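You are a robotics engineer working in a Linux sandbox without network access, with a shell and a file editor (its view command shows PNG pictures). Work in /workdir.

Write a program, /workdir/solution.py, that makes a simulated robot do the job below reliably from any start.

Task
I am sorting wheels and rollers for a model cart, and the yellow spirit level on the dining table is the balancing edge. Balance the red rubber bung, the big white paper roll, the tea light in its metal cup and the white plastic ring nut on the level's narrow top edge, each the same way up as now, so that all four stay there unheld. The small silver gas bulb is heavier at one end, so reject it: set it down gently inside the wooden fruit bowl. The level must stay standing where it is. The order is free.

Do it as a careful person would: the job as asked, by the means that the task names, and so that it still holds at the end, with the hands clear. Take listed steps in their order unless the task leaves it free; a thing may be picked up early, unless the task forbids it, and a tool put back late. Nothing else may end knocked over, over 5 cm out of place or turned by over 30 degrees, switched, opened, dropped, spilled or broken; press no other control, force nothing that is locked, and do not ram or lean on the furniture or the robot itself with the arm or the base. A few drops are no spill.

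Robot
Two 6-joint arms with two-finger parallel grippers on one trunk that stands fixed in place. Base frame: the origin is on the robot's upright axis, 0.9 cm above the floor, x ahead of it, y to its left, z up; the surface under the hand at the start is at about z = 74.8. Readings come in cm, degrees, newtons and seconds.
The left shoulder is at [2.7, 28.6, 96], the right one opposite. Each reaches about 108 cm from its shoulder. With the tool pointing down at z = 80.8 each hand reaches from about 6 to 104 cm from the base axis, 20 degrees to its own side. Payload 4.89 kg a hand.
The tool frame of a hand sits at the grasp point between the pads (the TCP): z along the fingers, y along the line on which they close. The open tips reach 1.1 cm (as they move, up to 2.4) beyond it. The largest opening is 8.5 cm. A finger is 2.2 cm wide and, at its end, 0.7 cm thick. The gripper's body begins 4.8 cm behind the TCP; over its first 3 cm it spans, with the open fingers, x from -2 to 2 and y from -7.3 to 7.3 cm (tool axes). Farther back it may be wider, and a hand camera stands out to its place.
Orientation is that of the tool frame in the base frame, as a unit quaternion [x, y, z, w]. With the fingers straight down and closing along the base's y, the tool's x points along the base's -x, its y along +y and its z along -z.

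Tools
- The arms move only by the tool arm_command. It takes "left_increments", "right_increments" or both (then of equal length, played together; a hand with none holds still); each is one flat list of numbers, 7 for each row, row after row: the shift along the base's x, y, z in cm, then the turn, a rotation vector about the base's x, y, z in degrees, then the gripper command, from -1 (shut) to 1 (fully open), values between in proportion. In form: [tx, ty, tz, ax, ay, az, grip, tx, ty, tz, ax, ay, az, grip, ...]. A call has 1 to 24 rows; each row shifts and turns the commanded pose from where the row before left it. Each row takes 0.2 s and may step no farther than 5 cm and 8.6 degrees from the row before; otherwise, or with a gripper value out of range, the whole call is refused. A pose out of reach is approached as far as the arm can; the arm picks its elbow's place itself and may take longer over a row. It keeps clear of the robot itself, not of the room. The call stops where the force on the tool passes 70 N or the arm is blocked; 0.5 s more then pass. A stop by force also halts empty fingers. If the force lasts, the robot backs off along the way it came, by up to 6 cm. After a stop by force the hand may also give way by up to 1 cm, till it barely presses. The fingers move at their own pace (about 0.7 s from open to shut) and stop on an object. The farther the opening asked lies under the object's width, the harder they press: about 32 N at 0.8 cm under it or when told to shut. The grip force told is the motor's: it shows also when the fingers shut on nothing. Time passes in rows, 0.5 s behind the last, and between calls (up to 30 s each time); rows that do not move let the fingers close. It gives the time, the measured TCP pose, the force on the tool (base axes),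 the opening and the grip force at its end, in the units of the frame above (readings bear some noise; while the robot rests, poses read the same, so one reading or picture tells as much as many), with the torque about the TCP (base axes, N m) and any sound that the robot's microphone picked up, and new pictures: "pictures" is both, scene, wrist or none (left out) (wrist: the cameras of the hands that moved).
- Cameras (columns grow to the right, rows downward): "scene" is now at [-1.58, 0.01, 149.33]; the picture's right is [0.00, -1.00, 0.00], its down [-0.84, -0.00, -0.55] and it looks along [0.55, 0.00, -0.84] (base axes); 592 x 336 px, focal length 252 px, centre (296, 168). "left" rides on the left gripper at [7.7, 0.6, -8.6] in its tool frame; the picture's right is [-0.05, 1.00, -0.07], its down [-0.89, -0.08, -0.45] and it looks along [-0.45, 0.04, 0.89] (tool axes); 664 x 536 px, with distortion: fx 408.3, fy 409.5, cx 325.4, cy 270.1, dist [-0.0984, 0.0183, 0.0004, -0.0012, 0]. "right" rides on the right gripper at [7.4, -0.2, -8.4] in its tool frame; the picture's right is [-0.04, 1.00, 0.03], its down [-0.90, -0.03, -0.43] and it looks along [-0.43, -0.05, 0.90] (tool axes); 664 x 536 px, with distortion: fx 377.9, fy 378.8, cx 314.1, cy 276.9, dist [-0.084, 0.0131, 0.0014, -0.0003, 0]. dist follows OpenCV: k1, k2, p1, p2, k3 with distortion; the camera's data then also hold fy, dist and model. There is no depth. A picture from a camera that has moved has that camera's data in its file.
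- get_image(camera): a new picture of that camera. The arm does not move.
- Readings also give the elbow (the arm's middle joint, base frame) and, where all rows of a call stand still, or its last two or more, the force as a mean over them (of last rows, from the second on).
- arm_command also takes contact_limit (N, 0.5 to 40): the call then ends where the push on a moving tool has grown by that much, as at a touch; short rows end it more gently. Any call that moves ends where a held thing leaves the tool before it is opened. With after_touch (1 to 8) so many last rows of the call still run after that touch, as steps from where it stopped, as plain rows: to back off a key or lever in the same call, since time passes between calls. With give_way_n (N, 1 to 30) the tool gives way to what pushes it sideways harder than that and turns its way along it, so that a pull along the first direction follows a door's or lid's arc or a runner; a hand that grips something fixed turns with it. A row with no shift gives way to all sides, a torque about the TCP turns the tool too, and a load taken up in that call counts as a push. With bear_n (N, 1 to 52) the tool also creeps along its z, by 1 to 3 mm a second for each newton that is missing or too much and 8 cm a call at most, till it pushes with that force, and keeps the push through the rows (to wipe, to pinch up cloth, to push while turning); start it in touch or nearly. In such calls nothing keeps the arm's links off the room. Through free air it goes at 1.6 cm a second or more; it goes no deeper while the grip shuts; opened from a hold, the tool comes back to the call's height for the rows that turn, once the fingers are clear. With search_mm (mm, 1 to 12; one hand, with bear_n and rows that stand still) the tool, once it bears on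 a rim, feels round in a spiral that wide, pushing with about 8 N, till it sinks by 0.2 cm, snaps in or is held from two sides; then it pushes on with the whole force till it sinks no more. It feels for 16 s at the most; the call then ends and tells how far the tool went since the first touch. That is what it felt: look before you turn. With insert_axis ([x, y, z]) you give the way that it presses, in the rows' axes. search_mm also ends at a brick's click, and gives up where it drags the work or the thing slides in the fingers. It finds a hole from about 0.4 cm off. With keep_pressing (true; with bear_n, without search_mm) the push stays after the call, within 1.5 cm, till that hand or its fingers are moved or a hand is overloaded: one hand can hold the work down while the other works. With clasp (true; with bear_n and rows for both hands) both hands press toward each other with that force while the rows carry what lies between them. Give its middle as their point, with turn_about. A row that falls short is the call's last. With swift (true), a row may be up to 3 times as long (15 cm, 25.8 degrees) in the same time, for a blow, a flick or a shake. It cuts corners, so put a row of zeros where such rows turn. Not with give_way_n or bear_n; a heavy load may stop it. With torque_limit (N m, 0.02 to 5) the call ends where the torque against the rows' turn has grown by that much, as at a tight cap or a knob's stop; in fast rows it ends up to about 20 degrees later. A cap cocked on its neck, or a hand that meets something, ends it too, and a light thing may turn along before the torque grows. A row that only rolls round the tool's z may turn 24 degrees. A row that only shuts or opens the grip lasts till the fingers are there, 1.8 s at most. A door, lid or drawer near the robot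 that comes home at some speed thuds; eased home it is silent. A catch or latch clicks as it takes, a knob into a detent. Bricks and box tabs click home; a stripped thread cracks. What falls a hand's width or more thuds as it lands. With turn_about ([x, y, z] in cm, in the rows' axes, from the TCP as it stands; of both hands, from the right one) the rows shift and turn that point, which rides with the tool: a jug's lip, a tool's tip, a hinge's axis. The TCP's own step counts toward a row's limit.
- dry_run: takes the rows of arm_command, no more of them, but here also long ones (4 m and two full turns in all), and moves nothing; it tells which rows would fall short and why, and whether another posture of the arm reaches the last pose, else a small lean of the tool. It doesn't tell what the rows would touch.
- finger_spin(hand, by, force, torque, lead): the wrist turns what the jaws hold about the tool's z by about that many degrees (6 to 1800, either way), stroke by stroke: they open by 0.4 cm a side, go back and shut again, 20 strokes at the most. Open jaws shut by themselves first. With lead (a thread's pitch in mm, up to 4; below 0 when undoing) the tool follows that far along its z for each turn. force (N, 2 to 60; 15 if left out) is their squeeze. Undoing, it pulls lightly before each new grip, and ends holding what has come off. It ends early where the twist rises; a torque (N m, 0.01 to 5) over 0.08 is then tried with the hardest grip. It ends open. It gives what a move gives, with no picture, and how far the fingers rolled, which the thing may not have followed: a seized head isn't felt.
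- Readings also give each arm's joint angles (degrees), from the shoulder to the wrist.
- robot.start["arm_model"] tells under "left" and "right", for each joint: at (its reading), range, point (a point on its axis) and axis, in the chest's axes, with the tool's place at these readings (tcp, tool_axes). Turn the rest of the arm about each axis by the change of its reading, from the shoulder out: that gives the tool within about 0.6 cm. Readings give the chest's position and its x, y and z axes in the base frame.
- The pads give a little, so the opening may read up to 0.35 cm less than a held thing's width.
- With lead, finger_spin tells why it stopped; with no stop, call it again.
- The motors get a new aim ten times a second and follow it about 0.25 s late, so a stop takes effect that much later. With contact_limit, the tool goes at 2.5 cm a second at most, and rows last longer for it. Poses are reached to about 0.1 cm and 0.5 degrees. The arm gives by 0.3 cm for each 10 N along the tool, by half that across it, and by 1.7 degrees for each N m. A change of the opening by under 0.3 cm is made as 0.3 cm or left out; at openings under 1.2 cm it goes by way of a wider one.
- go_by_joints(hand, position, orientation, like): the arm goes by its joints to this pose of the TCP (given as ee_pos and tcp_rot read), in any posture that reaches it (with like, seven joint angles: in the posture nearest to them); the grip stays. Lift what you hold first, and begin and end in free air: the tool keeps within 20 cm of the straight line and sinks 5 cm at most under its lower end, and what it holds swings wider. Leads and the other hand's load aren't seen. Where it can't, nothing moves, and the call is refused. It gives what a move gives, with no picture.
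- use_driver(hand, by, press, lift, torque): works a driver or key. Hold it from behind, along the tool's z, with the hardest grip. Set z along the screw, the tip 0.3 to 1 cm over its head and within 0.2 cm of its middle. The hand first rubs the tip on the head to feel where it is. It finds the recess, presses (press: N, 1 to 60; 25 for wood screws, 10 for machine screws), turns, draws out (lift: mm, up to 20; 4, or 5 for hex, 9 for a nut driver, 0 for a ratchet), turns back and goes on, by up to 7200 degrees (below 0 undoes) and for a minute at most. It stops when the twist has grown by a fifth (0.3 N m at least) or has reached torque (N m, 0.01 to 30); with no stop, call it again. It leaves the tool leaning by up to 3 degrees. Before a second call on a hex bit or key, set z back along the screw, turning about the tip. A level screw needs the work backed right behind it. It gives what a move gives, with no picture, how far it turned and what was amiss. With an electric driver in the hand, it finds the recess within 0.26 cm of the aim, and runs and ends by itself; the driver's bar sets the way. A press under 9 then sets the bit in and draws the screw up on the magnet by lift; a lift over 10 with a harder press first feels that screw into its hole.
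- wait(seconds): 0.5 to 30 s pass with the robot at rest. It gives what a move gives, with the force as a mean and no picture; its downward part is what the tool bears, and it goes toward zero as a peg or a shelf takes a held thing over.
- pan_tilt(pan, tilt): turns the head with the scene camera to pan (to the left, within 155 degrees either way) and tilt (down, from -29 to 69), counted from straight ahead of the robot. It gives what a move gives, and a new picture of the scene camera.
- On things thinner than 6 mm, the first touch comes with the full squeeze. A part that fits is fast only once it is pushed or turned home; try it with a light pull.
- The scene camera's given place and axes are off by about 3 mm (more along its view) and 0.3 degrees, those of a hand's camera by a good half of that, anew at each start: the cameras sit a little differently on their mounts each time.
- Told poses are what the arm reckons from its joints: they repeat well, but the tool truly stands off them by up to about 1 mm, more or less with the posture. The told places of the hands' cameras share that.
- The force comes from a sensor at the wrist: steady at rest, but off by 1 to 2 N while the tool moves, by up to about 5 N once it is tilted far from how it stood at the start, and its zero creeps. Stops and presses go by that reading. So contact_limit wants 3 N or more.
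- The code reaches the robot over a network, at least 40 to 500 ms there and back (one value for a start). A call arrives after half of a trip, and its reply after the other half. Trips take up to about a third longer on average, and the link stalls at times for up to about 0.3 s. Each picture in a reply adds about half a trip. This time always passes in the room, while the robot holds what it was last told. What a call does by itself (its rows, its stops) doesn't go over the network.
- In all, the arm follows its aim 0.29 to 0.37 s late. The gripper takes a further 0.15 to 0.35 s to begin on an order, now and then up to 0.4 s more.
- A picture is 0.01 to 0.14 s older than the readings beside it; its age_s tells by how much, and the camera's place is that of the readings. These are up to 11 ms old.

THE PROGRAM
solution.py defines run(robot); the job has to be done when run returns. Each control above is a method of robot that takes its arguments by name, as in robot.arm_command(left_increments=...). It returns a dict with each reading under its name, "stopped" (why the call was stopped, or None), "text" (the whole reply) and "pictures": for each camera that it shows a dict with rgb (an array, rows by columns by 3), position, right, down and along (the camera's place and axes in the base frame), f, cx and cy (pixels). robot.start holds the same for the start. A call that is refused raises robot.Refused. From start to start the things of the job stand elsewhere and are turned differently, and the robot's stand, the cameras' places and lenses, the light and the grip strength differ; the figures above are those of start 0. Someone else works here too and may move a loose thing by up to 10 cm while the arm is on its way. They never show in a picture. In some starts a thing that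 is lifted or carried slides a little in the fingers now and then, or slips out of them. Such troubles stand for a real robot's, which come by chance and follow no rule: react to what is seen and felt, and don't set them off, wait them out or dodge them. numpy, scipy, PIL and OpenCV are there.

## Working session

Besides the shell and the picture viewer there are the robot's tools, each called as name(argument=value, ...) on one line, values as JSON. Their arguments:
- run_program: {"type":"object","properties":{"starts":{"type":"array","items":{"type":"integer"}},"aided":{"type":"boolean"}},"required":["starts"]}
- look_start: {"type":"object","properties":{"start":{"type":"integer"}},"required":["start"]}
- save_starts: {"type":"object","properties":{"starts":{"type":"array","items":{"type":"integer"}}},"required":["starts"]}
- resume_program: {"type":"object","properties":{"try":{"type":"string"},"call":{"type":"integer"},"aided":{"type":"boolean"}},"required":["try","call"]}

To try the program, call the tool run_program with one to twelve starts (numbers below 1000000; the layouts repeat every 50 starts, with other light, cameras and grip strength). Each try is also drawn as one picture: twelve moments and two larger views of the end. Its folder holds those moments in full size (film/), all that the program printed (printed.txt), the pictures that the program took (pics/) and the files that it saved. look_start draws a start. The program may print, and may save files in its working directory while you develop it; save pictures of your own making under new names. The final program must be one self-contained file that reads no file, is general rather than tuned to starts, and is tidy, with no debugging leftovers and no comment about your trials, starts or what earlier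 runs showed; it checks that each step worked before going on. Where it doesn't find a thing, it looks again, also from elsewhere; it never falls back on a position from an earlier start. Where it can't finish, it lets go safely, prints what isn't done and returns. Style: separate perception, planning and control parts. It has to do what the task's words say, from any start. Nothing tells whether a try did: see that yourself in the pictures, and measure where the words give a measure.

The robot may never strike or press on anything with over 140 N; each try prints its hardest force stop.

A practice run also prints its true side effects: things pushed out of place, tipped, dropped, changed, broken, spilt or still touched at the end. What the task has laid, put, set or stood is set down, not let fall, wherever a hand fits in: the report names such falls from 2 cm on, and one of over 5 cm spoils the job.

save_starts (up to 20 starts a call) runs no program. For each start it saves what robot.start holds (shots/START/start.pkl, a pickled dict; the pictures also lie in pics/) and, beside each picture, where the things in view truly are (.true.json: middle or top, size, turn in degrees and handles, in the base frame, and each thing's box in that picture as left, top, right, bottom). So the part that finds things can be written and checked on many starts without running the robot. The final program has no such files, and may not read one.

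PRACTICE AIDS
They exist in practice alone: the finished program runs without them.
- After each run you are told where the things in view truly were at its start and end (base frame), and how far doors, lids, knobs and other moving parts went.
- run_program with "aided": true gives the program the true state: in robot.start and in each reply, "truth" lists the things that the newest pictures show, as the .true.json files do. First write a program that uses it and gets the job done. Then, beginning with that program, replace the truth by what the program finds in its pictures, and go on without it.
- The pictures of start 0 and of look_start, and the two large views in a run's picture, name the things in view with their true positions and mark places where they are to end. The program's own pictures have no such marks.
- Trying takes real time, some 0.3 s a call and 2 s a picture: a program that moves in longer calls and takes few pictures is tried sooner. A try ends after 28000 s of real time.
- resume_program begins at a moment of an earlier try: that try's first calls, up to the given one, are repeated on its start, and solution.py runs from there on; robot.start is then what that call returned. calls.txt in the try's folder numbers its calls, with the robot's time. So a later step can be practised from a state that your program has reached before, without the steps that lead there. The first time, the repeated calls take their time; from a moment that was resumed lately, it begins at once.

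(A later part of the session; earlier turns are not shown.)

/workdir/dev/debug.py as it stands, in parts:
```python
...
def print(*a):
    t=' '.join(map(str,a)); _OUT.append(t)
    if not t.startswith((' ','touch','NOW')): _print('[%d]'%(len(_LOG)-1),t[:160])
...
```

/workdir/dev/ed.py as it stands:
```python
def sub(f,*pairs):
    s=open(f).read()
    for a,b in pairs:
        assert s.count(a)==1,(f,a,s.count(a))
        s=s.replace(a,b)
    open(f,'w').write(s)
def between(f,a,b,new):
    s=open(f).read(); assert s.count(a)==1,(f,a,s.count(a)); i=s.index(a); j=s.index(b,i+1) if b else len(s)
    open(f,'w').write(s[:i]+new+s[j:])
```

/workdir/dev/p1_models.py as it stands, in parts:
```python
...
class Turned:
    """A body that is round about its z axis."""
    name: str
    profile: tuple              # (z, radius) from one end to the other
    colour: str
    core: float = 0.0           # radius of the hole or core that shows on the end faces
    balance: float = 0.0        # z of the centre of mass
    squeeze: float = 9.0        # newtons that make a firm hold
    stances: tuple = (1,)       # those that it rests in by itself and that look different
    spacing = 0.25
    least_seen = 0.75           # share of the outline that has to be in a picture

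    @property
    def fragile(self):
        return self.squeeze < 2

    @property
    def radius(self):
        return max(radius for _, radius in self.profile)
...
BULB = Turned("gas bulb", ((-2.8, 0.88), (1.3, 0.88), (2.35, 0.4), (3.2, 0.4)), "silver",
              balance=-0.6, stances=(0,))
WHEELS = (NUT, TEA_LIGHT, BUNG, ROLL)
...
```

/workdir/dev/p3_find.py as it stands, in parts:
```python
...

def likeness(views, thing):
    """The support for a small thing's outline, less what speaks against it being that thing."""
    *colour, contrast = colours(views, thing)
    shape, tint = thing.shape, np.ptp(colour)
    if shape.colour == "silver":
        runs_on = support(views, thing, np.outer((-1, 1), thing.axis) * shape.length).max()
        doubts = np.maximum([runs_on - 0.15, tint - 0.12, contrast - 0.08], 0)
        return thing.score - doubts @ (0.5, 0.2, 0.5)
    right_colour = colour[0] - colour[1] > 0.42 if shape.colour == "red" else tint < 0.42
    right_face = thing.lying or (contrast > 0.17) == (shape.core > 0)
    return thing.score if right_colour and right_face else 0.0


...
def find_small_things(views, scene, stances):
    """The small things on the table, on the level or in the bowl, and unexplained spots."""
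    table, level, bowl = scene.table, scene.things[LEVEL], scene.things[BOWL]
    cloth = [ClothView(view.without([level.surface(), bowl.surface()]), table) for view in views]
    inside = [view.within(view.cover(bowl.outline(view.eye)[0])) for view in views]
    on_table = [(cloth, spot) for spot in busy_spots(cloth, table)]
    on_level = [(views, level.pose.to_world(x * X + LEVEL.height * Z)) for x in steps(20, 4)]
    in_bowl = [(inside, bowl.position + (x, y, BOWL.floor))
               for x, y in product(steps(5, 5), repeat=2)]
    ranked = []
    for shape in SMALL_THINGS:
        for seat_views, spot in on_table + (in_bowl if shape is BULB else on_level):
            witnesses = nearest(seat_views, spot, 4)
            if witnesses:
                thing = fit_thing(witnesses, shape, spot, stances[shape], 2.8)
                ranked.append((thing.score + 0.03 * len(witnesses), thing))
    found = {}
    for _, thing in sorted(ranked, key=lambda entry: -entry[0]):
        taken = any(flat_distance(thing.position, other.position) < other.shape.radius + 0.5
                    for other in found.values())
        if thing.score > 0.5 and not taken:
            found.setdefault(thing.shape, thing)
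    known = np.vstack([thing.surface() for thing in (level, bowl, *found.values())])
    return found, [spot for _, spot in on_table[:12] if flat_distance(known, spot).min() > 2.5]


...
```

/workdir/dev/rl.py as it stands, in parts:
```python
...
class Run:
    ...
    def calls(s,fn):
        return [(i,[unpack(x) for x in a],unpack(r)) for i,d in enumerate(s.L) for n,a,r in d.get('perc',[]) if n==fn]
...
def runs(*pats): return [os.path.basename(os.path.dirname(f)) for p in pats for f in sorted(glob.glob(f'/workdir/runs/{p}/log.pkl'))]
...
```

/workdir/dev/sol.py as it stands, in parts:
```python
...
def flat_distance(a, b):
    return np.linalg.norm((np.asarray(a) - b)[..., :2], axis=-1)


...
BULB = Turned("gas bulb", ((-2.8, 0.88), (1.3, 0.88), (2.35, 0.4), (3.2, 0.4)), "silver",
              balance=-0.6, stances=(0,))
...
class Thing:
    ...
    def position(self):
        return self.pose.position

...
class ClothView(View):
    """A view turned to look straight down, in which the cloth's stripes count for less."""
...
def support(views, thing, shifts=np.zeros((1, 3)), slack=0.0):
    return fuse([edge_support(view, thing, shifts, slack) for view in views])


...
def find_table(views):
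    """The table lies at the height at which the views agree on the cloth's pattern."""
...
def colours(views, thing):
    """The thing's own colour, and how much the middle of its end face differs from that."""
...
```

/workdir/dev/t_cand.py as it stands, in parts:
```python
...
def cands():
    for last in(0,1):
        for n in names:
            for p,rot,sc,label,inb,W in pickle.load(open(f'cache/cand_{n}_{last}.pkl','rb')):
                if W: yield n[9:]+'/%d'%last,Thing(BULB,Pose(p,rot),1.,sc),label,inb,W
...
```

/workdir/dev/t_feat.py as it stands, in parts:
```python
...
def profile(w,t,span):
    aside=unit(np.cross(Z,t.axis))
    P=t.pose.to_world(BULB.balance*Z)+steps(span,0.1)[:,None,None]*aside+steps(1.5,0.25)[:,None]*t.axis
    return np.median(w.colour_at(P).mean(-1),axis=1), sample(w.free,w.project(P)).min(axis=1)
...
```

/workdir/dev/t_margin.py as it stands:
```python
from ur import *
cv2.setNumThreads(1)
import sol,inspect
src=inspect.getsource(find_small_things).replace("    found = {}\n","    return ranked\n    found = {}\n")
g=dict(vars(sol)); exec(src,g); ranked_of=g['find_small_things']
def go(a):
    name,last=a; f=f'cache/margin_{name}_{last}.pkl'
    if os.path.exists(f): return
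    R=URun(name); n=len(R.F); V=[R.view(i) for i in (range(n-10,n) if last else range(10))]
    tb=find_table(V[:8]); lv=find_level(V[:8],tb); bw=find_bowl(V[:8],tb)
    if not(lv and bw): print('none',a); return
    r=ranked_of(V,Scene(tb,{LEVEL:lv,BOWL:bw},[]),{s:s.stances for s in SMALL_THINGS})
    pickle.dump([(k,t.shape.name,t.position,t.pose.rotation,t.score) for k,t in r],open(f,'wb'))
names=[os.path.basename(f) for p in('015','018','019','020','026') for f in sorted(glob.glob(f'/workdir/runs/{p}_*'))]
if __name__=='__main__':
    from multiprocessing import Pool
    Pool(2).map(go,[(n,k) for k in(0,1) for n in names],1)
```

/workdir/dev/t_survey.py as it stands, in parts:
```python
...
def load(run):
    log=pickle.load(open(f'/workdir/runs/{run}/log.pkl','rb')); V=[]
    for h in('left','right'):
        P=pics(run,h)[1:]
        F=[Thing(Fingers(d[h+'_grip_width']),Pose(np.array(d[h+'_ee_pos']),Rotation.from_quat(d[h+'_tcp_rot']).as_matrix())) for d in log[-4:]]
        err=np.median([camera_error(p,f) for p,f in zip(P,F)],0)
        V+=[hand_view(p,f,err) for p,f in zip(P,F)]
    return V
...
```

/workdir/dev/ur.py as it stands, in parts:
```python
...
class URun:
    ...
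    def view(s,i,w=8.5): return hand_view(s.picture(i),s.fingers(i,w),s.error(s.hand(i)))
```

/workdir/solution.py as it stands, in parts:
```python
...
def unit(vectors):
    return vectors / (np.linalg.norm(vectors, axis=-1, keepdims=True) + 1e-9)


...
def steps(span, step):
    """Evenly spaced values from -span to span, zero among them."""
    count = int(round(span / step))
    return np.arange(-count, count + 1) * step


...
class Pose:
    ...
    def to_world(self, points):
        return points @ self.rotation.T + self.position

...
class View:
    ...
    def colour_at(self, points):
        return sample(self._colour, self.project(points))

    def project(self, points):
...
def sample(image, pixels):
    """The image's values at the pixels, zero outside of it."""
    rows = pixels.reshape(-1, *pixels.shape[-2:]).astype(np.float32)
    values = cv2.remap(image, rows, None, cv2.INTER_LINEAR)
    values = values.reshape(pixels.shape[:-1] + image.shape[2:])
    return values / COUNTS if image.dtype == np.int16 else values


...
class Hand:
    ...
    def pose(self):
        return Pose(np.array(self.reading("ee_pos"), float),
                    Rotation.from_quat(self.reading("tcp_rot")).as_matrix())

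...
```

```bash
cd /workdir/dev; cat > t_feat3.py <<'E'
import pickle,numpy as np
D=pickle.load(open('cache/feat.pkl','rb')); P=lambda x:max(x,0)
for name,fn in dict(old=lambda f:f['old'],
  a=lambda f:f['old']-.5*P(f['onem']-.4)-.5*P(f['dip']-.4),
  b=lambda f:f['old']-.5*P(f['onem']-.4)-.5*P(f['dip']-.35),
  c=lambda f:f['old']-.5*P(f['onem']-.4)-.5*P(f['dip']-.35)-.3*P(f['tint']-.25),
  d=lambda f:f['old']-.5*P(f['onem']-.35)-.5*P(f['dip']-.3),
  e=lambda f:f['old']-.5*P(f['onem']-.4)-.5*P(f['dip']-.35)-.5*P(f['runs']-.2)).items():
    T=sorted((round(float(fn(f)),2),n) for n,l,p,f in D if l.startswith('true')); F=sorted(((round(float(fn(f)),2),n,l,int(p[0]),f['n']) for n,l,p,f in D if l in('table','far','bowl')),reverse=True)
    print(name,'true',T[:7],'\n  false',F[:12],sum(x[0]>.42 for x in F))
for n,l,p,f in D:
    if l in('table','far','bowl') and fn(f)>.42: print(n,l,p.round(),{k:round(float(v),2) for k,v in f.items()})
E
python3 t_feat3.py
```

```text
old true [(0.49, '244/0'), (0.49, '244/1'), (0.5, '44/0'), (0.52, '65/0'), (0.56, '67/0'), (0.56, '78/0'), (0.57, '64/0')] 
  false [(0.56, '330/1', 'far', 105, 2), (0.56, '330/0', 'far', 105, 2), (0.54, '68/1', 'table', 46, 4), (0.54, '68/1', 'far', 100, 2), (0.54, '49/0', 'table', 47, 3), (0.54, '330/1', 'table', 45, 4), (0.54, '30/1', 'far', 105, 2), (0.54, '244/1', 'far', 107, 4), (0.53, '78/0', 'far', 106, 2), (0.53, '68/0', 'far', 100, 2), (0.53, '64/0', 'table', 52, 4), (0.53, '62/1', 'far', 107, 2)] 199
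a true [(0.49, '244/0'), (0.49, '244/1'), (0.5, '44/0'), (0.52, '65/0'), (0.54, '67/0'), (0.56, '317/0'), (0.56, '78/0')] 
  false [(0.53, '78/0', 'far', 106, 2), (0.52, '68/1', 'far', 100, 2), (0.52, '68/0', 'far', 100, 2), (0.51, '78/1', 'far', 106, 2), (0.49, '326/0', 'table', 86, 4), (0.46, '78/0', 'bowl', 62, 4), (0.46, '39/0', 'table', 83, 4), (0.45, '83/0', 'table', 65, 4), (0.45, '81/0', 'table', 44, 4), (0.45, '342/1', 'bowl', 71, 4), (0.45, '342/0', 'far', 100, 2), (0.45, '326/1', 'table', 83, 4)] 29
b true [(0.49, '244/0'), (0.49, '244/1'), (0.5, '44/0'), (0.52, '65/0'), (0.54, '317/0'), (0.54, '67/0'), (0.56, '334/0')] 
  false [(0.52, '78/0', 'far', 106, 2), (0.5, '78/1', 'far', 106, 2), (0.5, '68/1', 'far', 100, 2), (0.49, '68/0', 'far', 100, 2), (0.49, '326/0', 'table', 86, 4), (0.46, '78/0', 'bowl', 62, 4), (0.46, '39/0', 'table', 83, 4), (0.45, '83/0', 'table', 65, 4), (0.45, '342/1', 'bowl', 71, 4), (0.44, '86/1', 'table', 81, 4), (0.44, '86/0', 'table', 81, 4), (0.44, '81/0', 'table', 44, 4)] 24
c true [(0.49, '244/0'), (0.49, '244/1'), (0.5, '44/0'), (0.52, '65/0'), (0.54, '317/0'), (0.54, '67/0'), (0.56, '334/0')] 
  false [(0.52, '78/0', 'far', 106, 2), (0.5, '78/1', 'far', 106, 2), (0.5, '68/1', 'far', 100, 2), (0.49, '68/0', 'far', 100, 2), (0.48, '326/0', 'table', 86, 4), (0.45, '83/0', 'table', 65, 4), (0.45, '342/1', 'bowl', 71, 4), (0.44, '81/0', 'table', 44, 4), (0.44, '76/1', 'table', 86, 4), (0.43, '81/1', 'table', 56, 3), (0.43, '69/1', 'table', 66, 4), (0.43, '63/1', 'far', 103, 2)] 16
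d true [(0.49, '244/0'), (0.49, '244/1'), (0.5, '44/0'), (0.51, '317/0'), (0.51, '67/0'), (0.52, '65/0'), (0.54, '334/0')] 
  false [(0.5, '78/0', 'far', 106, 2), (0.48, '78/1', 'far', 106, 2), (0.47, '68/1', 'far', 100, 2), (0.47, '68/0', 'far', 100, 2), (0.46, '78/0', 'bowl', 62, 4), (0.46, '39/0', 'table', 83, 4), (0.46, '326/0', 'table', 86, 4), (0.45, '83/0', 'table', 65, 4), (0.45, '342/1', 'bowl', 71, 4), (0.44, '86/1', 'table', 81, 4), (0.44, '86/0', 'table', 81, 4), (0.44, '78/1', 'bowl', 62, 4)] 17
e true [(0.49, '244/0'), (0.49, '244/1'), (0.5, '44/0'), (0.52, '65/0'), (0.54, '317/0'), (0.54, '67/0'), (0.56, '334/0')] 
  false [(0.52, '78/0', 'far', 106, 2), (0.5, '78/1', 'far', 106, 2), (0.5, '68/1', 'far', 100, 2), (0.49, '68/0', 'far', 100, 2), (0.49, '326/0', 'table', 86, 4), (0.45, '83/0', 'table', 65, 4), (0.44, '81/0', 'table', 44, 4), (0.43, '81/1', 'table', 56, 3), (0.43, '76/1', 'table', 86, 4), (0.43, '69/1', 'table', 66, 4), (0.43, '43/0', 'table', 44, 4), (0.43, '39/0', 'table', 56, 4)] 15
68/0 far [101. -27.  76.] {'raw': 0.55, 'old': 0.53, 'runs': 0.11, 'tint': 0.02, 'contrast': 0.12, 'n': 2.0, 'one': 0.16, 'onem': 0.16, 'dip': 0.42, 'dark': 0.04, 'rev': 1.32, 'min': -1.32, 'asym': 1.09}
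81/0 table [ 45. -25.  76.] {'raw': 0.45, 'old': 0.45, 'runs': 0.07, 'tint': 0.06, 'contrast': 0.07, 'n': 4.0, 'one': 0.23, 'onem': 0.23, 'dip': 0.37, 'dark': 0.17, 'rev': 0.44, 'min': -0.53, 'asym': 1.24}
83/0 table [65. 34. 77.] {'raw': 0.45, 'old': 0.45, 'runs': 0.14, 'tint': 0.09, 'contrast': 0.02, 'n': 4.0, 'one': 0.49, 'onem': 0.28, 'dip': 0.02, 'dark': -0.27, 'rev': 0.22, 'min': -0.59, 'asym': 1.63}
126/0 far [ 99. -29.  76.] {'raw': 0.43, 'old': 0.43, 'runs': 0.15, 'tint': 0.02, 'contrast': 0.02, 'n': 2.0, 'one': 0.42, 'onem': 0.06, 'dip': 0.12, 'dark': -0.31, 'rev': 0.27, 'min': -0.23, 'asym': 1.31}
78/0 far [107. -28.  76.] {'raw': 0.54, 'old': 0.53, 'runs': 0.09, 'tint': 0.02, 'contrast': 0.1, 'n': 2.0, 'one': 0.25, 'onem': 0.25, 'dip': 0.37, 'dark': 0.0, 'rev': 1.16, 'min': -1.37, 'asym': 1.22}
39/0 table [ 57. -54.  78.] {'raw': 0.43, 'old': 0.43, 'runs': 0.13, 'tint': 0.1, 'contrast': 0.05, 'n': 4.0, 'one': 0.53, 'onem': 0.4, 'dip': 0.02, 'dark': -0.28, 'rev': 0.28, 'min': -0.56, 'asym': 1.7}
43/0 table [ 45. -16.  77.] {'raw': 0.44, 'old': 0.44, 'runs': 0.09, 'tint': 0.06, 'contrast': 0.07, 'n': 4.0, 'one': 0.42, 'onem': 0.42, 'dip': 0.0, 'dark': -0.54, 'rev': 0.58, 'min': -0.41, 'asym': 1.15}
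301/0 table [ 63. -11.  77.] {'raw': 0.43, 'old': 0.42, 'runs': 0.15, 'tint': 0.17, 'contrast': 0.02, 'n': 4.0, 'one': 0.26, 'onem': 0.26, 'dip': 0.33, 'dark': 0.04, 'rev': 0.4, 'min': -0.64, 'asym': 1.19}
326/0 table [86. 29. 76.] {'raw': 0.56, 'old': 0.52, 'runs': 0.16, 'tint': 0.29, 'contrast': 0.05, 'n': 4.0, 'one': 0.89, 'onem': 0.47, 'dip': 0.04, 'dark': -0.64, 'rev': 0.08, 'min': -1.13, 'asym': 1.88}
342/0 far [100. -44.  77.] {'raw': 0.45, 'old': 0.45, 'runs': 0.1, 'tint': 0.04, 'contrast': 0.05, 'n': 2.0, 'one': 0.19, 'onem': 0.19, 'dip': 0.4, 'dark': 0.12, 'rev': 0.83, 'min': -1.23, 'asym': 1.44}
69/1 table [ 66. -55.  77.] {'raw': 0.43, 'old': 0.43, 'runs': 0.11, 'tint': 0.12, 'contrast': 0.05, 'n': 4.0, 'one': 0.54, 'onem': 0.4, 'dip': 0.02, 'dark': -0.3, 'rev': 0.26, 'min': -0.49, 'asym': 1.63}
68/1 far [101. -27.  76.] {'raw': 0.55, 'old': 0.54, 'runs': 0.09, 'tint': 0.01, 'contrast': 0.1, 'n': 2.0, 'one': 0.16, 'onem': 0.16, 'dip': 0.43, 'dark': 0.05, 'rev': 1.29, 'min': -1.33, 'asym': 1.14}
76/1 table [86. 29. 76.] {'raw': 0.53, 'old': 0.47, 'runs': 0.21, 'tint': 0.21, 'contrast': 0.01, 'n': 4.0, 'one': 0.9, 'onem': 0.47, 'dip': 0.07, 'dark': -0.63, 'rev': 0.07, 'min': -1.25, 'asym': 1.9}
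81/1 table [ 57. -56.  76.] {'raw': 0.43, 'old': 0.43, 'runs': 0.12, 'tint': 0.11, 'contrast': 0.04, 'n': 3.0, 'one': 0.49, 'onem': 0.34, 'dip': 0.03, 'dark': -0.28, 'rev': 0.31, 'min': -0.54, 'asym': 1.64}
78/1 far [107. -28.  76.] {'raw': 0.54, 'old': 0.51, 'runs': 0.09, 'tint': 0.03, 'contrast': 0.14, 'n': 2.0, 'one': 0.26, 'onem': 0.26, 'dip': 0.37, 'dark': -0.02, 'rev': 1.11, 'min': -1.36, 'asym': 1.24}
326/1 table [84. 28. 76.] {'raw': 0.56, 'old': 0.5, 'runs': 0.17, 'tint': 0.42, 'contrast': 0.03, 'n': 4.0, 'one': 0.26, 'onem': 0.35, 'dip': 0.49, 'dark': 0.4, 'rev': 0.51, 'min': -1.33, 'asym': 1.03}
326/1 far [ 99. -30.  76.] {'raw': 0.49, 'old': 0.46, 'runs': 0.19, 'tint': 0.03, 'contrast': 0.01, 'n': 2.0, 'one': 0.09, 'onem': 0.48, 'dip': 0.24, 'dark': 0.14, 'rev': 0.31, 'min': -0.22, 'asym': 1.18}
```

```bash
cd /workdir/dev; cat t_false.py | head -40; cat > t_feat4.py <<'E'
from t_feat import *
def feats2(t,W):
    *c,contrast=colours(W,t); o=dict(raw=support(W,t)[0],old=t.score,runs=support(W,t,np.outer((-1,1),t.axis)*6).max(),tint=np.ptp(c),contrast=contrast,n=len(W))
    p,fr=map(np.array,zip(*[profile(w,t,2.0) for w in W])); d=np.diff(p)*fr[:,1:]*fr[:,:-1]
    o['one']=np.abs(d.sum(1)).sum()/(np.abs(d).sum()+1e-6); o['dip']=(p[:,[0,-1]].min(1)-p.min(1)).mean(); o['dark']=(p[:,[0,-1]].min(1)-p[:,12:-12].mean(1)).mean()
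    o['body']=np.percentile(p[:,12:-12],30,axis=1).mean(); o['mean']=p[:,12:-12].mean(); o['rev']=(np.abs(d).sum()-np.abs(d.sum(1)).sum())/2/max(fr.mean(1).sum(),.5)
    o['dark2']=(p[:,[0,-1]].mean(1)-p[:,12:-12].mean(1)).mean()
    return o
D=[]
for n,t,l,inb,W in cands():
    if n=='244/1': l='true' if flat_distance(t.position,(63.3,17.3,0))<2 else 'table' if not inb else l
    if l=='true': l+='_bowl' if inb else '_table'
    if l=='table' and t.position[0]>96: l='far'
    D.append((n,l,t.position,feats2(t,W)))
for name in runs('014*','015*','018*','019*','021*'):
    R=Run(name); tb=None
    for i,a,r in R.calls('track'):
        if a[2].shape is BULB and r:
            tb=tb or find_table([R.view(k) for k in list(R.files)[:8]])
            D.append((name[9:],'close',r.position,feats2(r,[ClothView(R.view(i),tb)])))
pickle.dump(D,open('cache/feat.pkl','wb'))
for k in list(D[0][3]):
    print(k)
    for l in('true_table','true_bowl','close','table','far','bowl'):
        A=[f[k] for n,ll,p,f in D if ll==l and f['old']>0.45]; print('   %-10s %3d'%(l,len(A)),np.percentile(A,(0,5,25,50,75,95,100)).round(2))
E
python3 t_feat4.py
```

```text
from rl import *
def one(name):
    R=Run(name); out=[]; rng=np.random.default_rng(0)
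    views=[R.view(i) for i in list(R.files)[:8]]; table=find_table(views); del views
    for i,a,r in R.calls('track'):
        t=a[2]; tr=R.true(i,t.shape); v=[ClothView(R.view(i),table)]
        if np.linalg.norm(tr.position-t.position)<1.2: out.append((t.shape.name,1,fit_thing(v,t.shape,t.foot,t.shape.stances,1.4).score,name,i))
        n=0
        for k in range(40):
            p=t.foot+np.r_[rng.uniform(-10,10,2),0]
            if flat_distance(tr.surface(),p).min()<t.shape.radius+(2.3 if t.shape is BULB else 0) or v[0].shows(p)<1: continue
            out.append((t.shape.name,0,fit_thing(v,t.shape,p,t.shape.stances,1.4).score,name,i)); n+=1
            if n>2: break
    return out
if __name__=='__main__':
    from multiprocessing import Pool
    O=sum(Pool(2).map(one,runs(*sys.argv[1:])),[])
    for sh in SMALL_THINGS:
        print(sh.name,'true',np.round(sorted(o[2] for o in O if o[0]==sh.name and o[1])[:10],2),'false',np.round(sorted(o[2] for o in O if o[0]==sh.name and not o[1])[::-1][:14],2),sum(o[0]==sh.name and not o[1] for o in O))
raw
   true_table  61 [0.5  0.53 0.62 0.67 0.71 0.74 0.76]
   true_bowl   59 [0.63 0.69 0.73 0.75 0.76 0.77 0.78]
   close      159 [0.51 0.57 0.66 0.71 0.76 0.79 0.82]
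   table       80 [0.45 0.45 0.49 0.53 0.58 0.64 0.66]
   far         21 [0.49 0.51 0.53 0.54 0.55 0.57 0.69]
   bowl         4 [0.6  0.61 0.67 0.7  0.71 0.71 0.71]
old
   true_table  61 [0.49 0.52 0.62 0.67 0.71 0.74 0.76]
   true_bowl   59 [0.63 0.69 0.73 0.74 0.75 0.77 0.78]
   close      159 [0.52 0.58 0.66 0.71 0.75 0.79 0.82]
   table       80 [0.45 0.45 0.46 0.47 0.5  0.53 0.54]
   far         21 [0.46 0.47 0.5  0.52 0.53 0.56 0.56]
   bowl         4 [0.45 0.45 0.46 0.48 0.5  0.5  0.5 ]
runs
   true_table  61 [0.04 0.05 0.06 0.11 0.13 0.16 0.19]
   true_bowl   59 [0.06 0.07 0.09 0.12 0.16 0.2  0.29]
   close      159 [0.03 0.04 0.06 0.07 0.1  0.13 0.3 ]
   table       80 [0.07 0.1  0.14 0.17 0.23 0.36 0.56]
   far         21 [0.06 0.07 0.09 0.14 0.17 0.19 0.26]
   bowl         4 [0.32 0.33 0.34 0.35 0.36 0.37 0.37]
tint
   true_table  61 [0.01 0.01 0.04 0.06 0.1  0.15 0.22]
   true_bowl   59 [0.   0.01 0.03 0.06 0.08 0.16 0.3 ]
   close      159 [0.01 0.02 0.05 0.08 0.15 0.31 0.42]
   table       80 [0.06 0.08 0.16 0.24 0.29 0.5  0.72]
   far         21 [0.01 0.01 0.02 0.05 0.1  0.17 0.63]
   bowl         4 [0.53 0.54 0.6  0.63 0.69 0.82 0.86]
contrast
   true_table  61 [0.01 0.02 0.02 0.03 0.03 0.05 0.06]
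   true_bowl   59 [0.01 0.02 0.02 0.03 0.03 0.05 0.06]
   close      159 [0.01 0.01 0.02 0.03 0.06 0.09 0.16]
   table       80 [0.01 0.01 0.02 0.03 0.03 0.07 0.08]
   far         21 [0.01 0.02 0.03 0.1  0.14 0.16 0.2 ]
   bowl         4 [0.01 0.01 0.01 0.01 0.02 0.03 0.04]
n
   true_table  61 [4. 4. 4. 4. 4. 4. 4.]
   true_bowl   59 [4. 4. 4. 4. 4. 4. 4.]
   close      159 [1. 1. 1. 1. 1. 1. 1.]
   table       80 [2.   2.95 3.   4.   4.   4.   4.  ]
   far         21 [1. 1. 2. 2. 2. 2. 4.]
   bowl         4 [4. 4. 4. 4. 4. 4. 4.]
one
   true_table  61 [0.01 0.03 0.09 0.15 0.26 0.39 0.46]
   true_bowl   59 [0.01 0.02 0.03 0.06 0.07 0.09 0.14]
   close      159 [0.   0.   0.02 0.06 0.2  0.29 0.38]
   table       80 [0.12 0.29 0.66 0.81 0.93 1.   1.  ]
   far         21 [0.04 0.05 0.1  0.16 0.2  0.36 0.42]
   bowl         4 [0.05 0.12 0.41 0.67 0.82 0.85 0.86]
dip
   true_table  61 [0.03 0.11 0.19 0.22 0.28 0.43 0.45]
   true_bowl   59 [0.16 0.19 0.24 0.28 0.31 0.36 0.41]
   close      159 [0.   0.13 0.35 0.5  0.66 0.84 1.02]
   table       80 [0.   0.02 0.09 0.15 0.32 0.62 0.65]
   far         21 [0.24 0.37 0.48 0.78 0.86 0.98 1.05]
   bowl         4 [0.04 0.05 0.05 0.07 0.11 0.14 0.15]
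dark
   true_table  61 [-0.85 -0.78 -0.64 -0.42 -0.25  0.13  0.19]
   true_bowl   59 [-0.59 -0.54 -0.47 -0.36 -0.29 -0.18 -0.12]
   close      159 [-0.87 -0.75 -0.52 -0.35 -0.14  0.16  0.29]
   table       80 [-0.87 -0.63 -0.12 -0.02  0.15  0.4   0.49]
   far         21 [-0.02  0.    0.16  0.44  0.66  0.7   0.74]
   bowl         4 [-0.12 -0.12 -0.11 -0.08 -0.03  0.04  0.05]
body
   true_table  61 [-0.83 -0.69 -0.54 -0.48 -0.37 -0.22 -0.07]
   true_bowl   59 [-0.91 -0.86 -0.78 -0.73 -0.67 -0.61 -0.53]
   close      159 [-1.02 -0.78 -0.61 -0.5  -0.43 -0.32 -0.17]
   table       80 [-1.72 -1.57 -1.06 -0.87 -0.75 -0.43 -0.26]
   far         21 [-1.29 -1.23 -1.2  -1.13 -1.04 -0.6  -0.16]
   bowl         4 [-1.04 -1.04 -1.04 -1.02 -0.94 -0.78 -0.74]
mean
   true_table  61 [-0.77 -0.64 -0.43 -0.34 -0.24 -0.09  0.03]
   true_bowl   59 [-0.85 -0.77 -0.67 -0.61 -0.55 -0.48 -0.43]
   close      159 [-0.82 -0.7  -0.5  -0.37 -0.27 -0.13  0.05]
   table       80 [-1.59 -1.45 -0.96 -0.78 -0.66 -0.35 -0.22]
   far         21 [-1.06 -1.03 -0.99 -0.95 -0.85 -0.48 -0.12]
   bowl         4 [-1.01 -1.01 -1.   -0.99 -0.9  -0.74 -0.7 ]
rev
   true_table  61 [0.28 0.35 0.6  0.8  0.99 1.3  1.61]
   true_bowl   59 [0.72 0.77 0.88 1.02 1.19 1.32 1.45]
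   close      159 [0.53 0.73 1.11 1.36 1.58 1.96 2.34]
   table       80 [0.   0.   0.04 0.08 0.24 0.44 0.6 ]
   far         21 [0.28 0.58 0.8  1.1  1.29 1.57 1.77]
   bowl         4 [0.03 0.03 0.04 0.07 0.14 0.25 0.27]
dark2
   true_table  61 [-0.83 -0.65 -0.42 -0.21 -0.03  0.17  0.35]
   true_bowl   59 [-0.54 -0.48 -0.39 -0.3  -0.23 -0.13 -0.07]
   close      159 [-0.81 -0.64 -0.38 -0.22  0.02  0.23  0.44]
   table       80 [-0.27 -0.05  0.11  0.17  0.29  0.56  0.85]
   far         21 [0.17 0.3  0.43 0.6  0.76 0.8  0.8 ]
   bowl         4 [0.03 0.03 0.04 0.05 0.06 0.07 0.07]
```

```bash
cd /workdir/dev; cat > t_feat3.py <<'E'
import pickle,numpy as np
D=pickle.load(open('cache/feat.pkl','rb')); P=lambda x:max(x,0)
for name,fn in dict(
  a=lambda f:f['old']-.5*P(f['one']-.4)-.4*P(f['dark2']-.2),
  b=lambda f:f['old']-.5*P(f['one']-.4)-.5*P(-f['mean']-.75),
  c=lambda f:f['old']-.5*P(f['one']-.4)-.5*P(-f['body']-.85),
  d=lambda f:f['old']-.5*P(f['one']-.35)-.5*P(-f['body']-.85),
  e=lambda f:f['old']-.5*P(.4-f['rev'])-.5*P(-f['body']-.85)).items():
    T=sorted((round(float(fn(f)),2),n) for n,l,p,f in D if l.startswith('true')); C=sorted((round(float(fn(f)),2),n) for n,l,p,f in D if l=='close'); F=sorted(((round(float(fn(f)),2),n,l,int(p[0]),f['n']) for n,l,p,f in D if l in('table','far','bowl')),reverse=True)
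    print(name,'true',T[:7],'\n  close',C[:5],'\n  false',F[:10],sum(x[0]>.42 for x in F))
for n,l,p,f in D:
    if l=='true_table' and f['old']<.57: print(n,l,p.round(),{k:round(float(v),2) for k,v in f.items()})
E
python3 t_feat3.py
```

```text
a true [(0.48, '244/1'), (0.49, '244/0'), (0.5, '44/0'), (0.52, '317/0'), (0.52, '65/0'), (0.53, '67/0'), (0.56, '78/0')] 
  close [(0.48, '67'), (0.52, '58'), (0.53, '65'), (0.53, '67'), (0.54, '62')] 
  false [(0.5, '68/1', 'far', 100, 2), (0.49, '68/0', 'far', 100, 2), (0.48, '68/1', 'table', 46, 4), (0.46, '78/0', 'far', 106, 2), (0.46, '78/0', 'bowl', 62, 4), (0.46, '39/0', 'table', 83, 4), (0.46, '326/1', 'far', 99, 2), (0.45, '83/0', 'table', 65, 4), (0.45, '78/1', 'far', 106, 2), (0.45, '68/0', 'table', 44, 4)] 22
b true [(0.48, '244/1'), (0.49, '244/0'), (0.5, '44/0'), (0.52, '65/0'), (0.53, '67/0'), (0.56, '78/0'), (0.57, '64/0')] 
  close [(0.52, '58'), (0.53, '65'), (0.54, '62'), (0.54, '78'), (0.56, '65')] 
  false [(0.54, '244/1', 'far', 107, 4), (0.49, '60/1', 'far', 104, 2), (0.48, '60/0', 'table', 41, 4), (0.47, '68/1', 'table', 46, 4), (0.47, '68/0', 'table', 44, 4), (0.47, '330/1', 'far', 105, 2), (0.46, '78/0', 'bowl', 62, 4), (0.46, '61/1', 'far', 105, 2), (0.46, '326/1', 'far', 99, 2), (0.45, '83/0', 'table', 65, 4)] 25
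c true [(0.49, '244/0'), (0.49, '244/1'), (0.5, '44/0'), (0.52, '65/0'), (0.53, '67/0'), (0.56, '78/0'), (0.57, '64/0')] 
  close [(0.52, '58'), (0.53, '65'), (0.54, '62'), (0.54, '78'), (0.56, '65')] 
  false [(0.54, '244/1', 'far', 107, 4), (0.48, '68/1', 'table', 46, 4), (0.48, '60/1', 'far', 104, 2), (0.48, '60/0', 'table', 41, 4), (0.47, '68/0', 'table', 44, 4), (0.46, '78/0', 'bowl', 62, 4), (0.46, '326/1', 'far', 99, 2), (0.45, '83/0', 'table', 65, 4), (0.45, '81/0', 'table', 44, 4), (0.45, '67/0', 'table', 32, 4)] 20
d true [(0.49, '244/0'), (0.49, '244/1'), (0.5, '44/0'), (0.5, '67/0'), (0.52, '65/0'), (0.56, '78/0'), (0.57, '64/0')] 
  close [(0.52, '58'), (0.53, '65'), (0.54, '62'), (0.54, '78'), (0.56, '65')] 
  false [(0.54, '244/1', 'far', 107, 4), (0.48, '60/1', 'far', 104, 2), (0.48, '60/0', 'table', 41, 4), (0.46, '78/0', 'bowl', 62, 4), (0.46, '326/1', 'far', 99, 2), (0.45, '83/0', 'table', 65, 4), (0.45, '81/0', 'table', 44, 4), (0.45, '68/1', 'table', 46, 4), (0.45, '68/0', 'table', 44, 4), (0.45, '67/0', 'table', 32, 4)] 19
e true [(0.44, '244/0'), (0.47, '244/1'), (0.47, '44/0'), (0.5, '67/0'), (0.52, '65/0'), (0.56, '78/0'), (0.57, '64/0')] 
  close [(0.52, '58'), (0.53, '65'), (0.54, '62'), (0.54, '78'), (0.56, '65')] 
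  false [(0.54, '244/1', 'far', 107, 4), (0.48, '68/1', 'table', 46, 4), (0.48, '60/1', 'far', 104, 2), (0.48, '60/0', 'table', 41, 4), (0.47, '68/0', 'table', 44, 4), (0.45, '81/0', 'table', 44, 4), (0.45, '67/0', 'table', 32, 4), (0.45, '330/0', 'table', 48, 4), (0.44, '85/1', 'table', 56, 2), (0.44, '60/0', 'table', 88, 4)] 15
67/0 true_table [35. 27. 76.] {'raw': 0.56, 'old': 0.56, 'runs': 0.12, 'tint': 0.03, 'contrast': 0.05, 'n': 4.0, 'one': 0.46, 'dip': 0.16, 'dark': -0.13, 'body': -0.43, 'mean': -0.35, 'rev': 0.28, 'dark2': 0.14}
65/0 true_table [47. 20. 76.] {'raw': 0.53, 'old': 0.52, 'runs': 0.17, 'tint': 0.1, 'contrast': 0.06, 'n': 4.0, 'one': 0.14, 'dip': 0.11, 'dark': -0.05, 'body': -0.56, 'mean': -0.49, 'rev': 0.43, 'dark2': 0.02}
78/0 true_table [61. 10. 76.] {'raw': 0.57, 'old': 0.56, 'runs': 0.12, 'tint': 0.15, 'contrast': 0.03, 'n': 4.0, 'one': 0.15, 'dip': 0.2, 'dark': -0.64, 'body': -0.63, 'mean': -0.58, 'rev': 1.02, 'dark2': -0.45}
44/0 true_table [64. 17. 76.] {'raw': 0.52, 'old': 0.5, 'runs': 0.1, 'tint': 0.22, 'contrast': 0.03, 'n': 4.0, 'one': 0.07, 'dip': 0.26, 'dark': 0.15, 'body': -0.71, 'mean': -0.65, 'rev': 0.34, 'dark2': 0.17}
244/0 true_table [64. 18. 76.] {'raw': 0.5, 'old': 0.49, 'runs': 0.1, 'tint': 0.16, 'contrast': 0.02, 'n': 4.0, 'one': 0.17, 'dip': 0.22, 'dark': 0.13, 'body': -0.74, 'mean': -0.69, 'rev': 0.28, 'dark2': 0.19}
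244/1 true_table [64. 18. 76.] {'raw': 0.5, 'old': 0.49, 'runs': 0.11, 'tint': 0.15, 'contrast': 0.04, 'n': 4.0, 'one': 0.16, 'dip': 0.26, 'dark': 0.15, 'body': -0.83, 'mean': -0.77, 'rev': 0.35, 'dark2': 0.22}
```

```bash
cd /workdir/dev; python3 - <<'E'
from ed import sub
sub('p1_models.py',
("    spacing = 0.25\n","    least_score: float = 0.5    # that it needs to count as found from afar\n    spacing = 0.25\n"),
("balance=-0.6, stances=(0,))","balance=-0.6, stances=(0,), least_score=0.43)"))
sub('p3_find.py',
("def likeness(views, thing):",'''def shading(views, thing):
    """How one-sided the light is across a lying thing, and how much darker than beside it."""
    offsets = steps(2, 0.1)
    spine = thing.pose.to_world(np.outer(thing.shape.balance + steps(1.5, 0.25), Z))
    points = spine + offsets[:, None, None] * unit(np.cross(Z, thing.axis))
    light = np.array([np.median(view.colour_at(points).mean(axis=2), axis=1) for view in views])
    free = np.array([sample(view.free, view.project(points)).min(axis=1) for view in views])
    slopes = np.diff(light) * free[:, 1:] * free[:, :-1]
    return (np.abs(slopes.sum(axis=1)).sum() / (np.abs(slopes).sum() + 1e-6),
            light[:, [0, -1]].mean() - light[:, abs(offsets) < thing.shape.radius].mean())


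def likeness(views, thing):'''),
('''        doubts = np.maximum([runs_on - 0.15, tint - 0.12, contrast - 0.08], 0)
        return thing.score - doubts @ (0.5, 0.2, 0.5)
''','''        one_sided, darker = shading(views, thing)
        doubts = [runs_on - 0.15, tint - 0.12, contrast - 0.08, one_sided - 0.38, darker - 0.23]
        return thing.score - np.maximum(doubts, 0) @ (0.5, 0.2, 0.5, 0.5, 0.4)
'''),
("thing.score + 0.03 * len(witnesses)","thing.score + 0.04 * len(witnesses)"),
("if thing.score > 0.5 and not taken:","if thing.score > thing.shape.least_score and not taken:"))
E
sh build.sh final; awk 'length>100' ../solution.py; mkdir -p cache/m0; mv cache/margin_* cache/m0/; (python3 t_margin.py; python3 t_margin2.py | sed 's/np.float64//g'; python3 t_false.py '015*' '018*' '019*' '021*') > /tmp/reg.txt 2>&1; cat /tmp/reg.txt
```

```text
Still running in the background as job /tmp/bash_jobs.1000/75d562ec8f2c (pid 20004).
```

```bash
cat /tmp/bash_jobs.1000/75d562ec8f2c/stderr; grep -A1 "gas bulb" /tmp/bash_jobs.1000/75d562ec8f2c/stdout; grep -c . /tmp/reg.txt; grep "^[01] " /tmp/reg.txt | cut -c1-70; cd /workdir/dev; python3 - <<'E'
from t_margin import *
def pick(f):
    r=sorted(pickle.load(open(f,'rb')),key=lambda e:-e[0]); found={}
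    for k,nm,p,rot,sc in r:
        if sc>SH[nm].least_score and not any(flat_distance(p,q)<SH[o].radius+.5 for o,q in found.items()): found.setdefault(nm,p)
    return found
for last in (0,1):
    for n in names:
        a,b=pick(f'cache/m0/margin_{n}_{last}.pkl'),pick(f'cache/margin_{n}_{last}.pkl')
        if len(b)<5 or any(np.linalg.norm(a[k]-b[k])>.5 for k in b): print(n,last,len(b),[(k,a[k].round(1),b[k].round(1)) for k in b if np.linalg.norm(a[k]-b[k])>.5])
E
for s in 347 301 334; do ls ../runs/026_start$s/pics/*.png | xargs -n1 basename | sed 's/.png//' | sed -n '14,55p' | tr '\n' ' '; echo; done
```

```text
0 gas bulb 60 true lowest [((0.49), 'start244'), ((0.5), 'start44'), ((0.52), 'start67'), ((0.52), 'start65'), ((0.53), 'start317'), ((0.56), 'start78')] median 0.67
     false highest [(0.5, '68', [101.0, -27.0, 76.0], ''), (0.47, '78', [107.0, -28.0, 76.0], ''), (0.46, '39', [84.0, 12.0, 78.0], ''), (0.45, '83', [65.0, 34.0, 77.0], ''), (0.45, '330', [48.0, -11.0, 76.0], 'paper roll')] median 0.40 min gap 0.09
--
     false highest [(0.49, '48', [79.0, 16.0, 75.0], ''), (0.49, '60', [52.0, 4.0, 76.0], 'gas bulb'), (0.48, '87', [78.0, 12.0, 77.0], ''), (0.47, '44', [73.0, 17.0, 75.0], ''), (0.47, '82', [75.0, 25.0, 76.0], '')] median 0.40 min gap 0.25
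0 tea light 60 true lowest [(0.72, 'start69'), (0.72, 'start48'), (0.73, 'start45'), (0.74, 'start47'), (0.74, 'start317'), (0.75, 'start38')] median 0.80
--
1 gas bulb 60 true lowest [((0.49), 'start244'), ((0.63), 'start64'), ((0.69), 'start47'), ((0.69), 'start41'), ((0.69), 'start40'), ((0.7), 'start81')] median 0.74
     false highest [(0.51, '68', [101.0, -27.0, 76.0], ''), (0.46, '326', [99.0, -30.0, 76.0], ''), (0.46, '78', [107.0, -28.0, 76.0], ''), (0.45, '342', [71.0, 25.0, 78.0], ''), (0.44, '39', [83.0, 12.0, 78.0], '')] median 0.38 min gap 0.09
--
gas bulb true [0.48 0.49 0.5  0.52 0.53 0.54 0.54 0.54 0.56 0.56] false [0.44 0.42 0.42 0.4  0.39 0.39 0.36 0.36 0.36 0.34 0.34 0.34 0.33 0.32] 393
ring nut true [0.68 0.7  0.7  0.74 0.74 0.74 0.75 0.75 0.76 0.77] false [0.39 0.38 0.37 0.36 0.35 0.33 0.32 0.32 0.31 0.31 0.3  0.29 0.28 0.27] 381
25
0 gas bulb 60 true lowest [((0.49), 'start244'), ((0.5), 'start44'), (
0 ring nut 60 true lowest [(0.69, 'start42'), (0.74, 'start342'), (0.7
0 tea light 60 true lowest [(0.72, 'start69'), (0.72, 'start48'), (0.7
0 rubber bung 60 true lowest [(0.64, 'start67'), (0.64, 'start83'), (0
0 paper roll 60 true lowest [(0.69, 'start84'), (0.77, 'start317'), (0
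1 gas bulb 60 true lowest [((0.49), 'start244'), ((0.63), 'start64'), 
1 ring nut 60 true lowest [(0.76, 'start47'), (0.76, 'start61'), (0.77
1 tea light 60 true lowest [(0.69, 'start77'), (0.72, 'start86'), (0.7
1 rubber bung 60 true lowest [(0.65, 'start48'), (0.66, 'start45'), (0
1 paper roll 60 true lowest [(0.74, 'start45'), (0.75, 'start63'), (0.
026_start244 1 5 [('gas bulb', array([107.6, -45.4,  75.6]), array([64.1, 18.2, 75.6]))]
036_left 039_left 048_left 052_left 059_left 063_right 066_right 075_right 078_right 084_right 087_right 089_right 091_right 095_left 097_left 099_left 102_left 105_left 108_left 113_right 116_right 125_right 127_right 132_right 134_right 136_right 159_right 163_right 168_right 171_left 173_left 182_left 185_left 189_left 193_right 195_right 202_right 205_right 209_right 213_right 215_right 217_right 
038_left 041_left 050_left 053_left 060_left 064_right 067_right 078_right 080_right 085_right 090_left 092_left 121_left 124_left 128_left 132_right 134_right 145_right 148_right 153_right 155_right 158_right 165_right 168_right 173_right 176_right 178_right 180_right 183_left 185_left 188_left 190_left 193_left 195_left 200_right 202_right 210_right 212_right 217_right 220_right 222_right 224_right 
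036_left 039_left 046_right 048_right 051_right 053_right 057_left 059_left 062_left 065_left 069_left 071_left 074_left 076_left 085_left 091_right 093_right 096_right 098_right 101_left 104_left 106_left 108_left 112_left 114_left 119_right 122_right 131_right 133_right 137_right 141_left 144_left 167_left 169_left 171_left 174_left 178_right 180_right 189_right 191_right 196_right 198_right 
```

```bash
cd /workdir/runs; python3 - <<'E'
import json
from PIL import Image
names=[(347,'066_right'),(347,'075_right'),(347,'078_right'),(347,'116_right'),(301,'165_right'),(301,'168_right'),(301,'202_right'),(301,'217_right')]
W,H=498,402
im=Image.new('RGB',(W*4,H*2))
for i,(s,n) in enumerate(names):
    im.paste(Image.open(f'026_start{s}/pics/{n}.png').resize((W,H)),((i%4)*W,(i//4)*H))
    print(s,n,[round(x,2) for x in json.load(open(f'026_start{s}/pics/{n}.json'))['position']])
im.save('/tmp/a.png')
E
```

```text
347 066_right [56.9, -54.64, 90.24]
347 075_right [56.85, -54.69, 89.07]
347 078_right [59.38, -43.47, 90.57]
347 116_right [54.24, -47.55, 90.09]
301 165_right [61.64, 0.57, 88.31]
301 168_right [48.08, -16.28, 88.32]
301 202_right [48.42, -10.64, 92.65]
301 217_right [72.15, -37.26, 98.73]
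```

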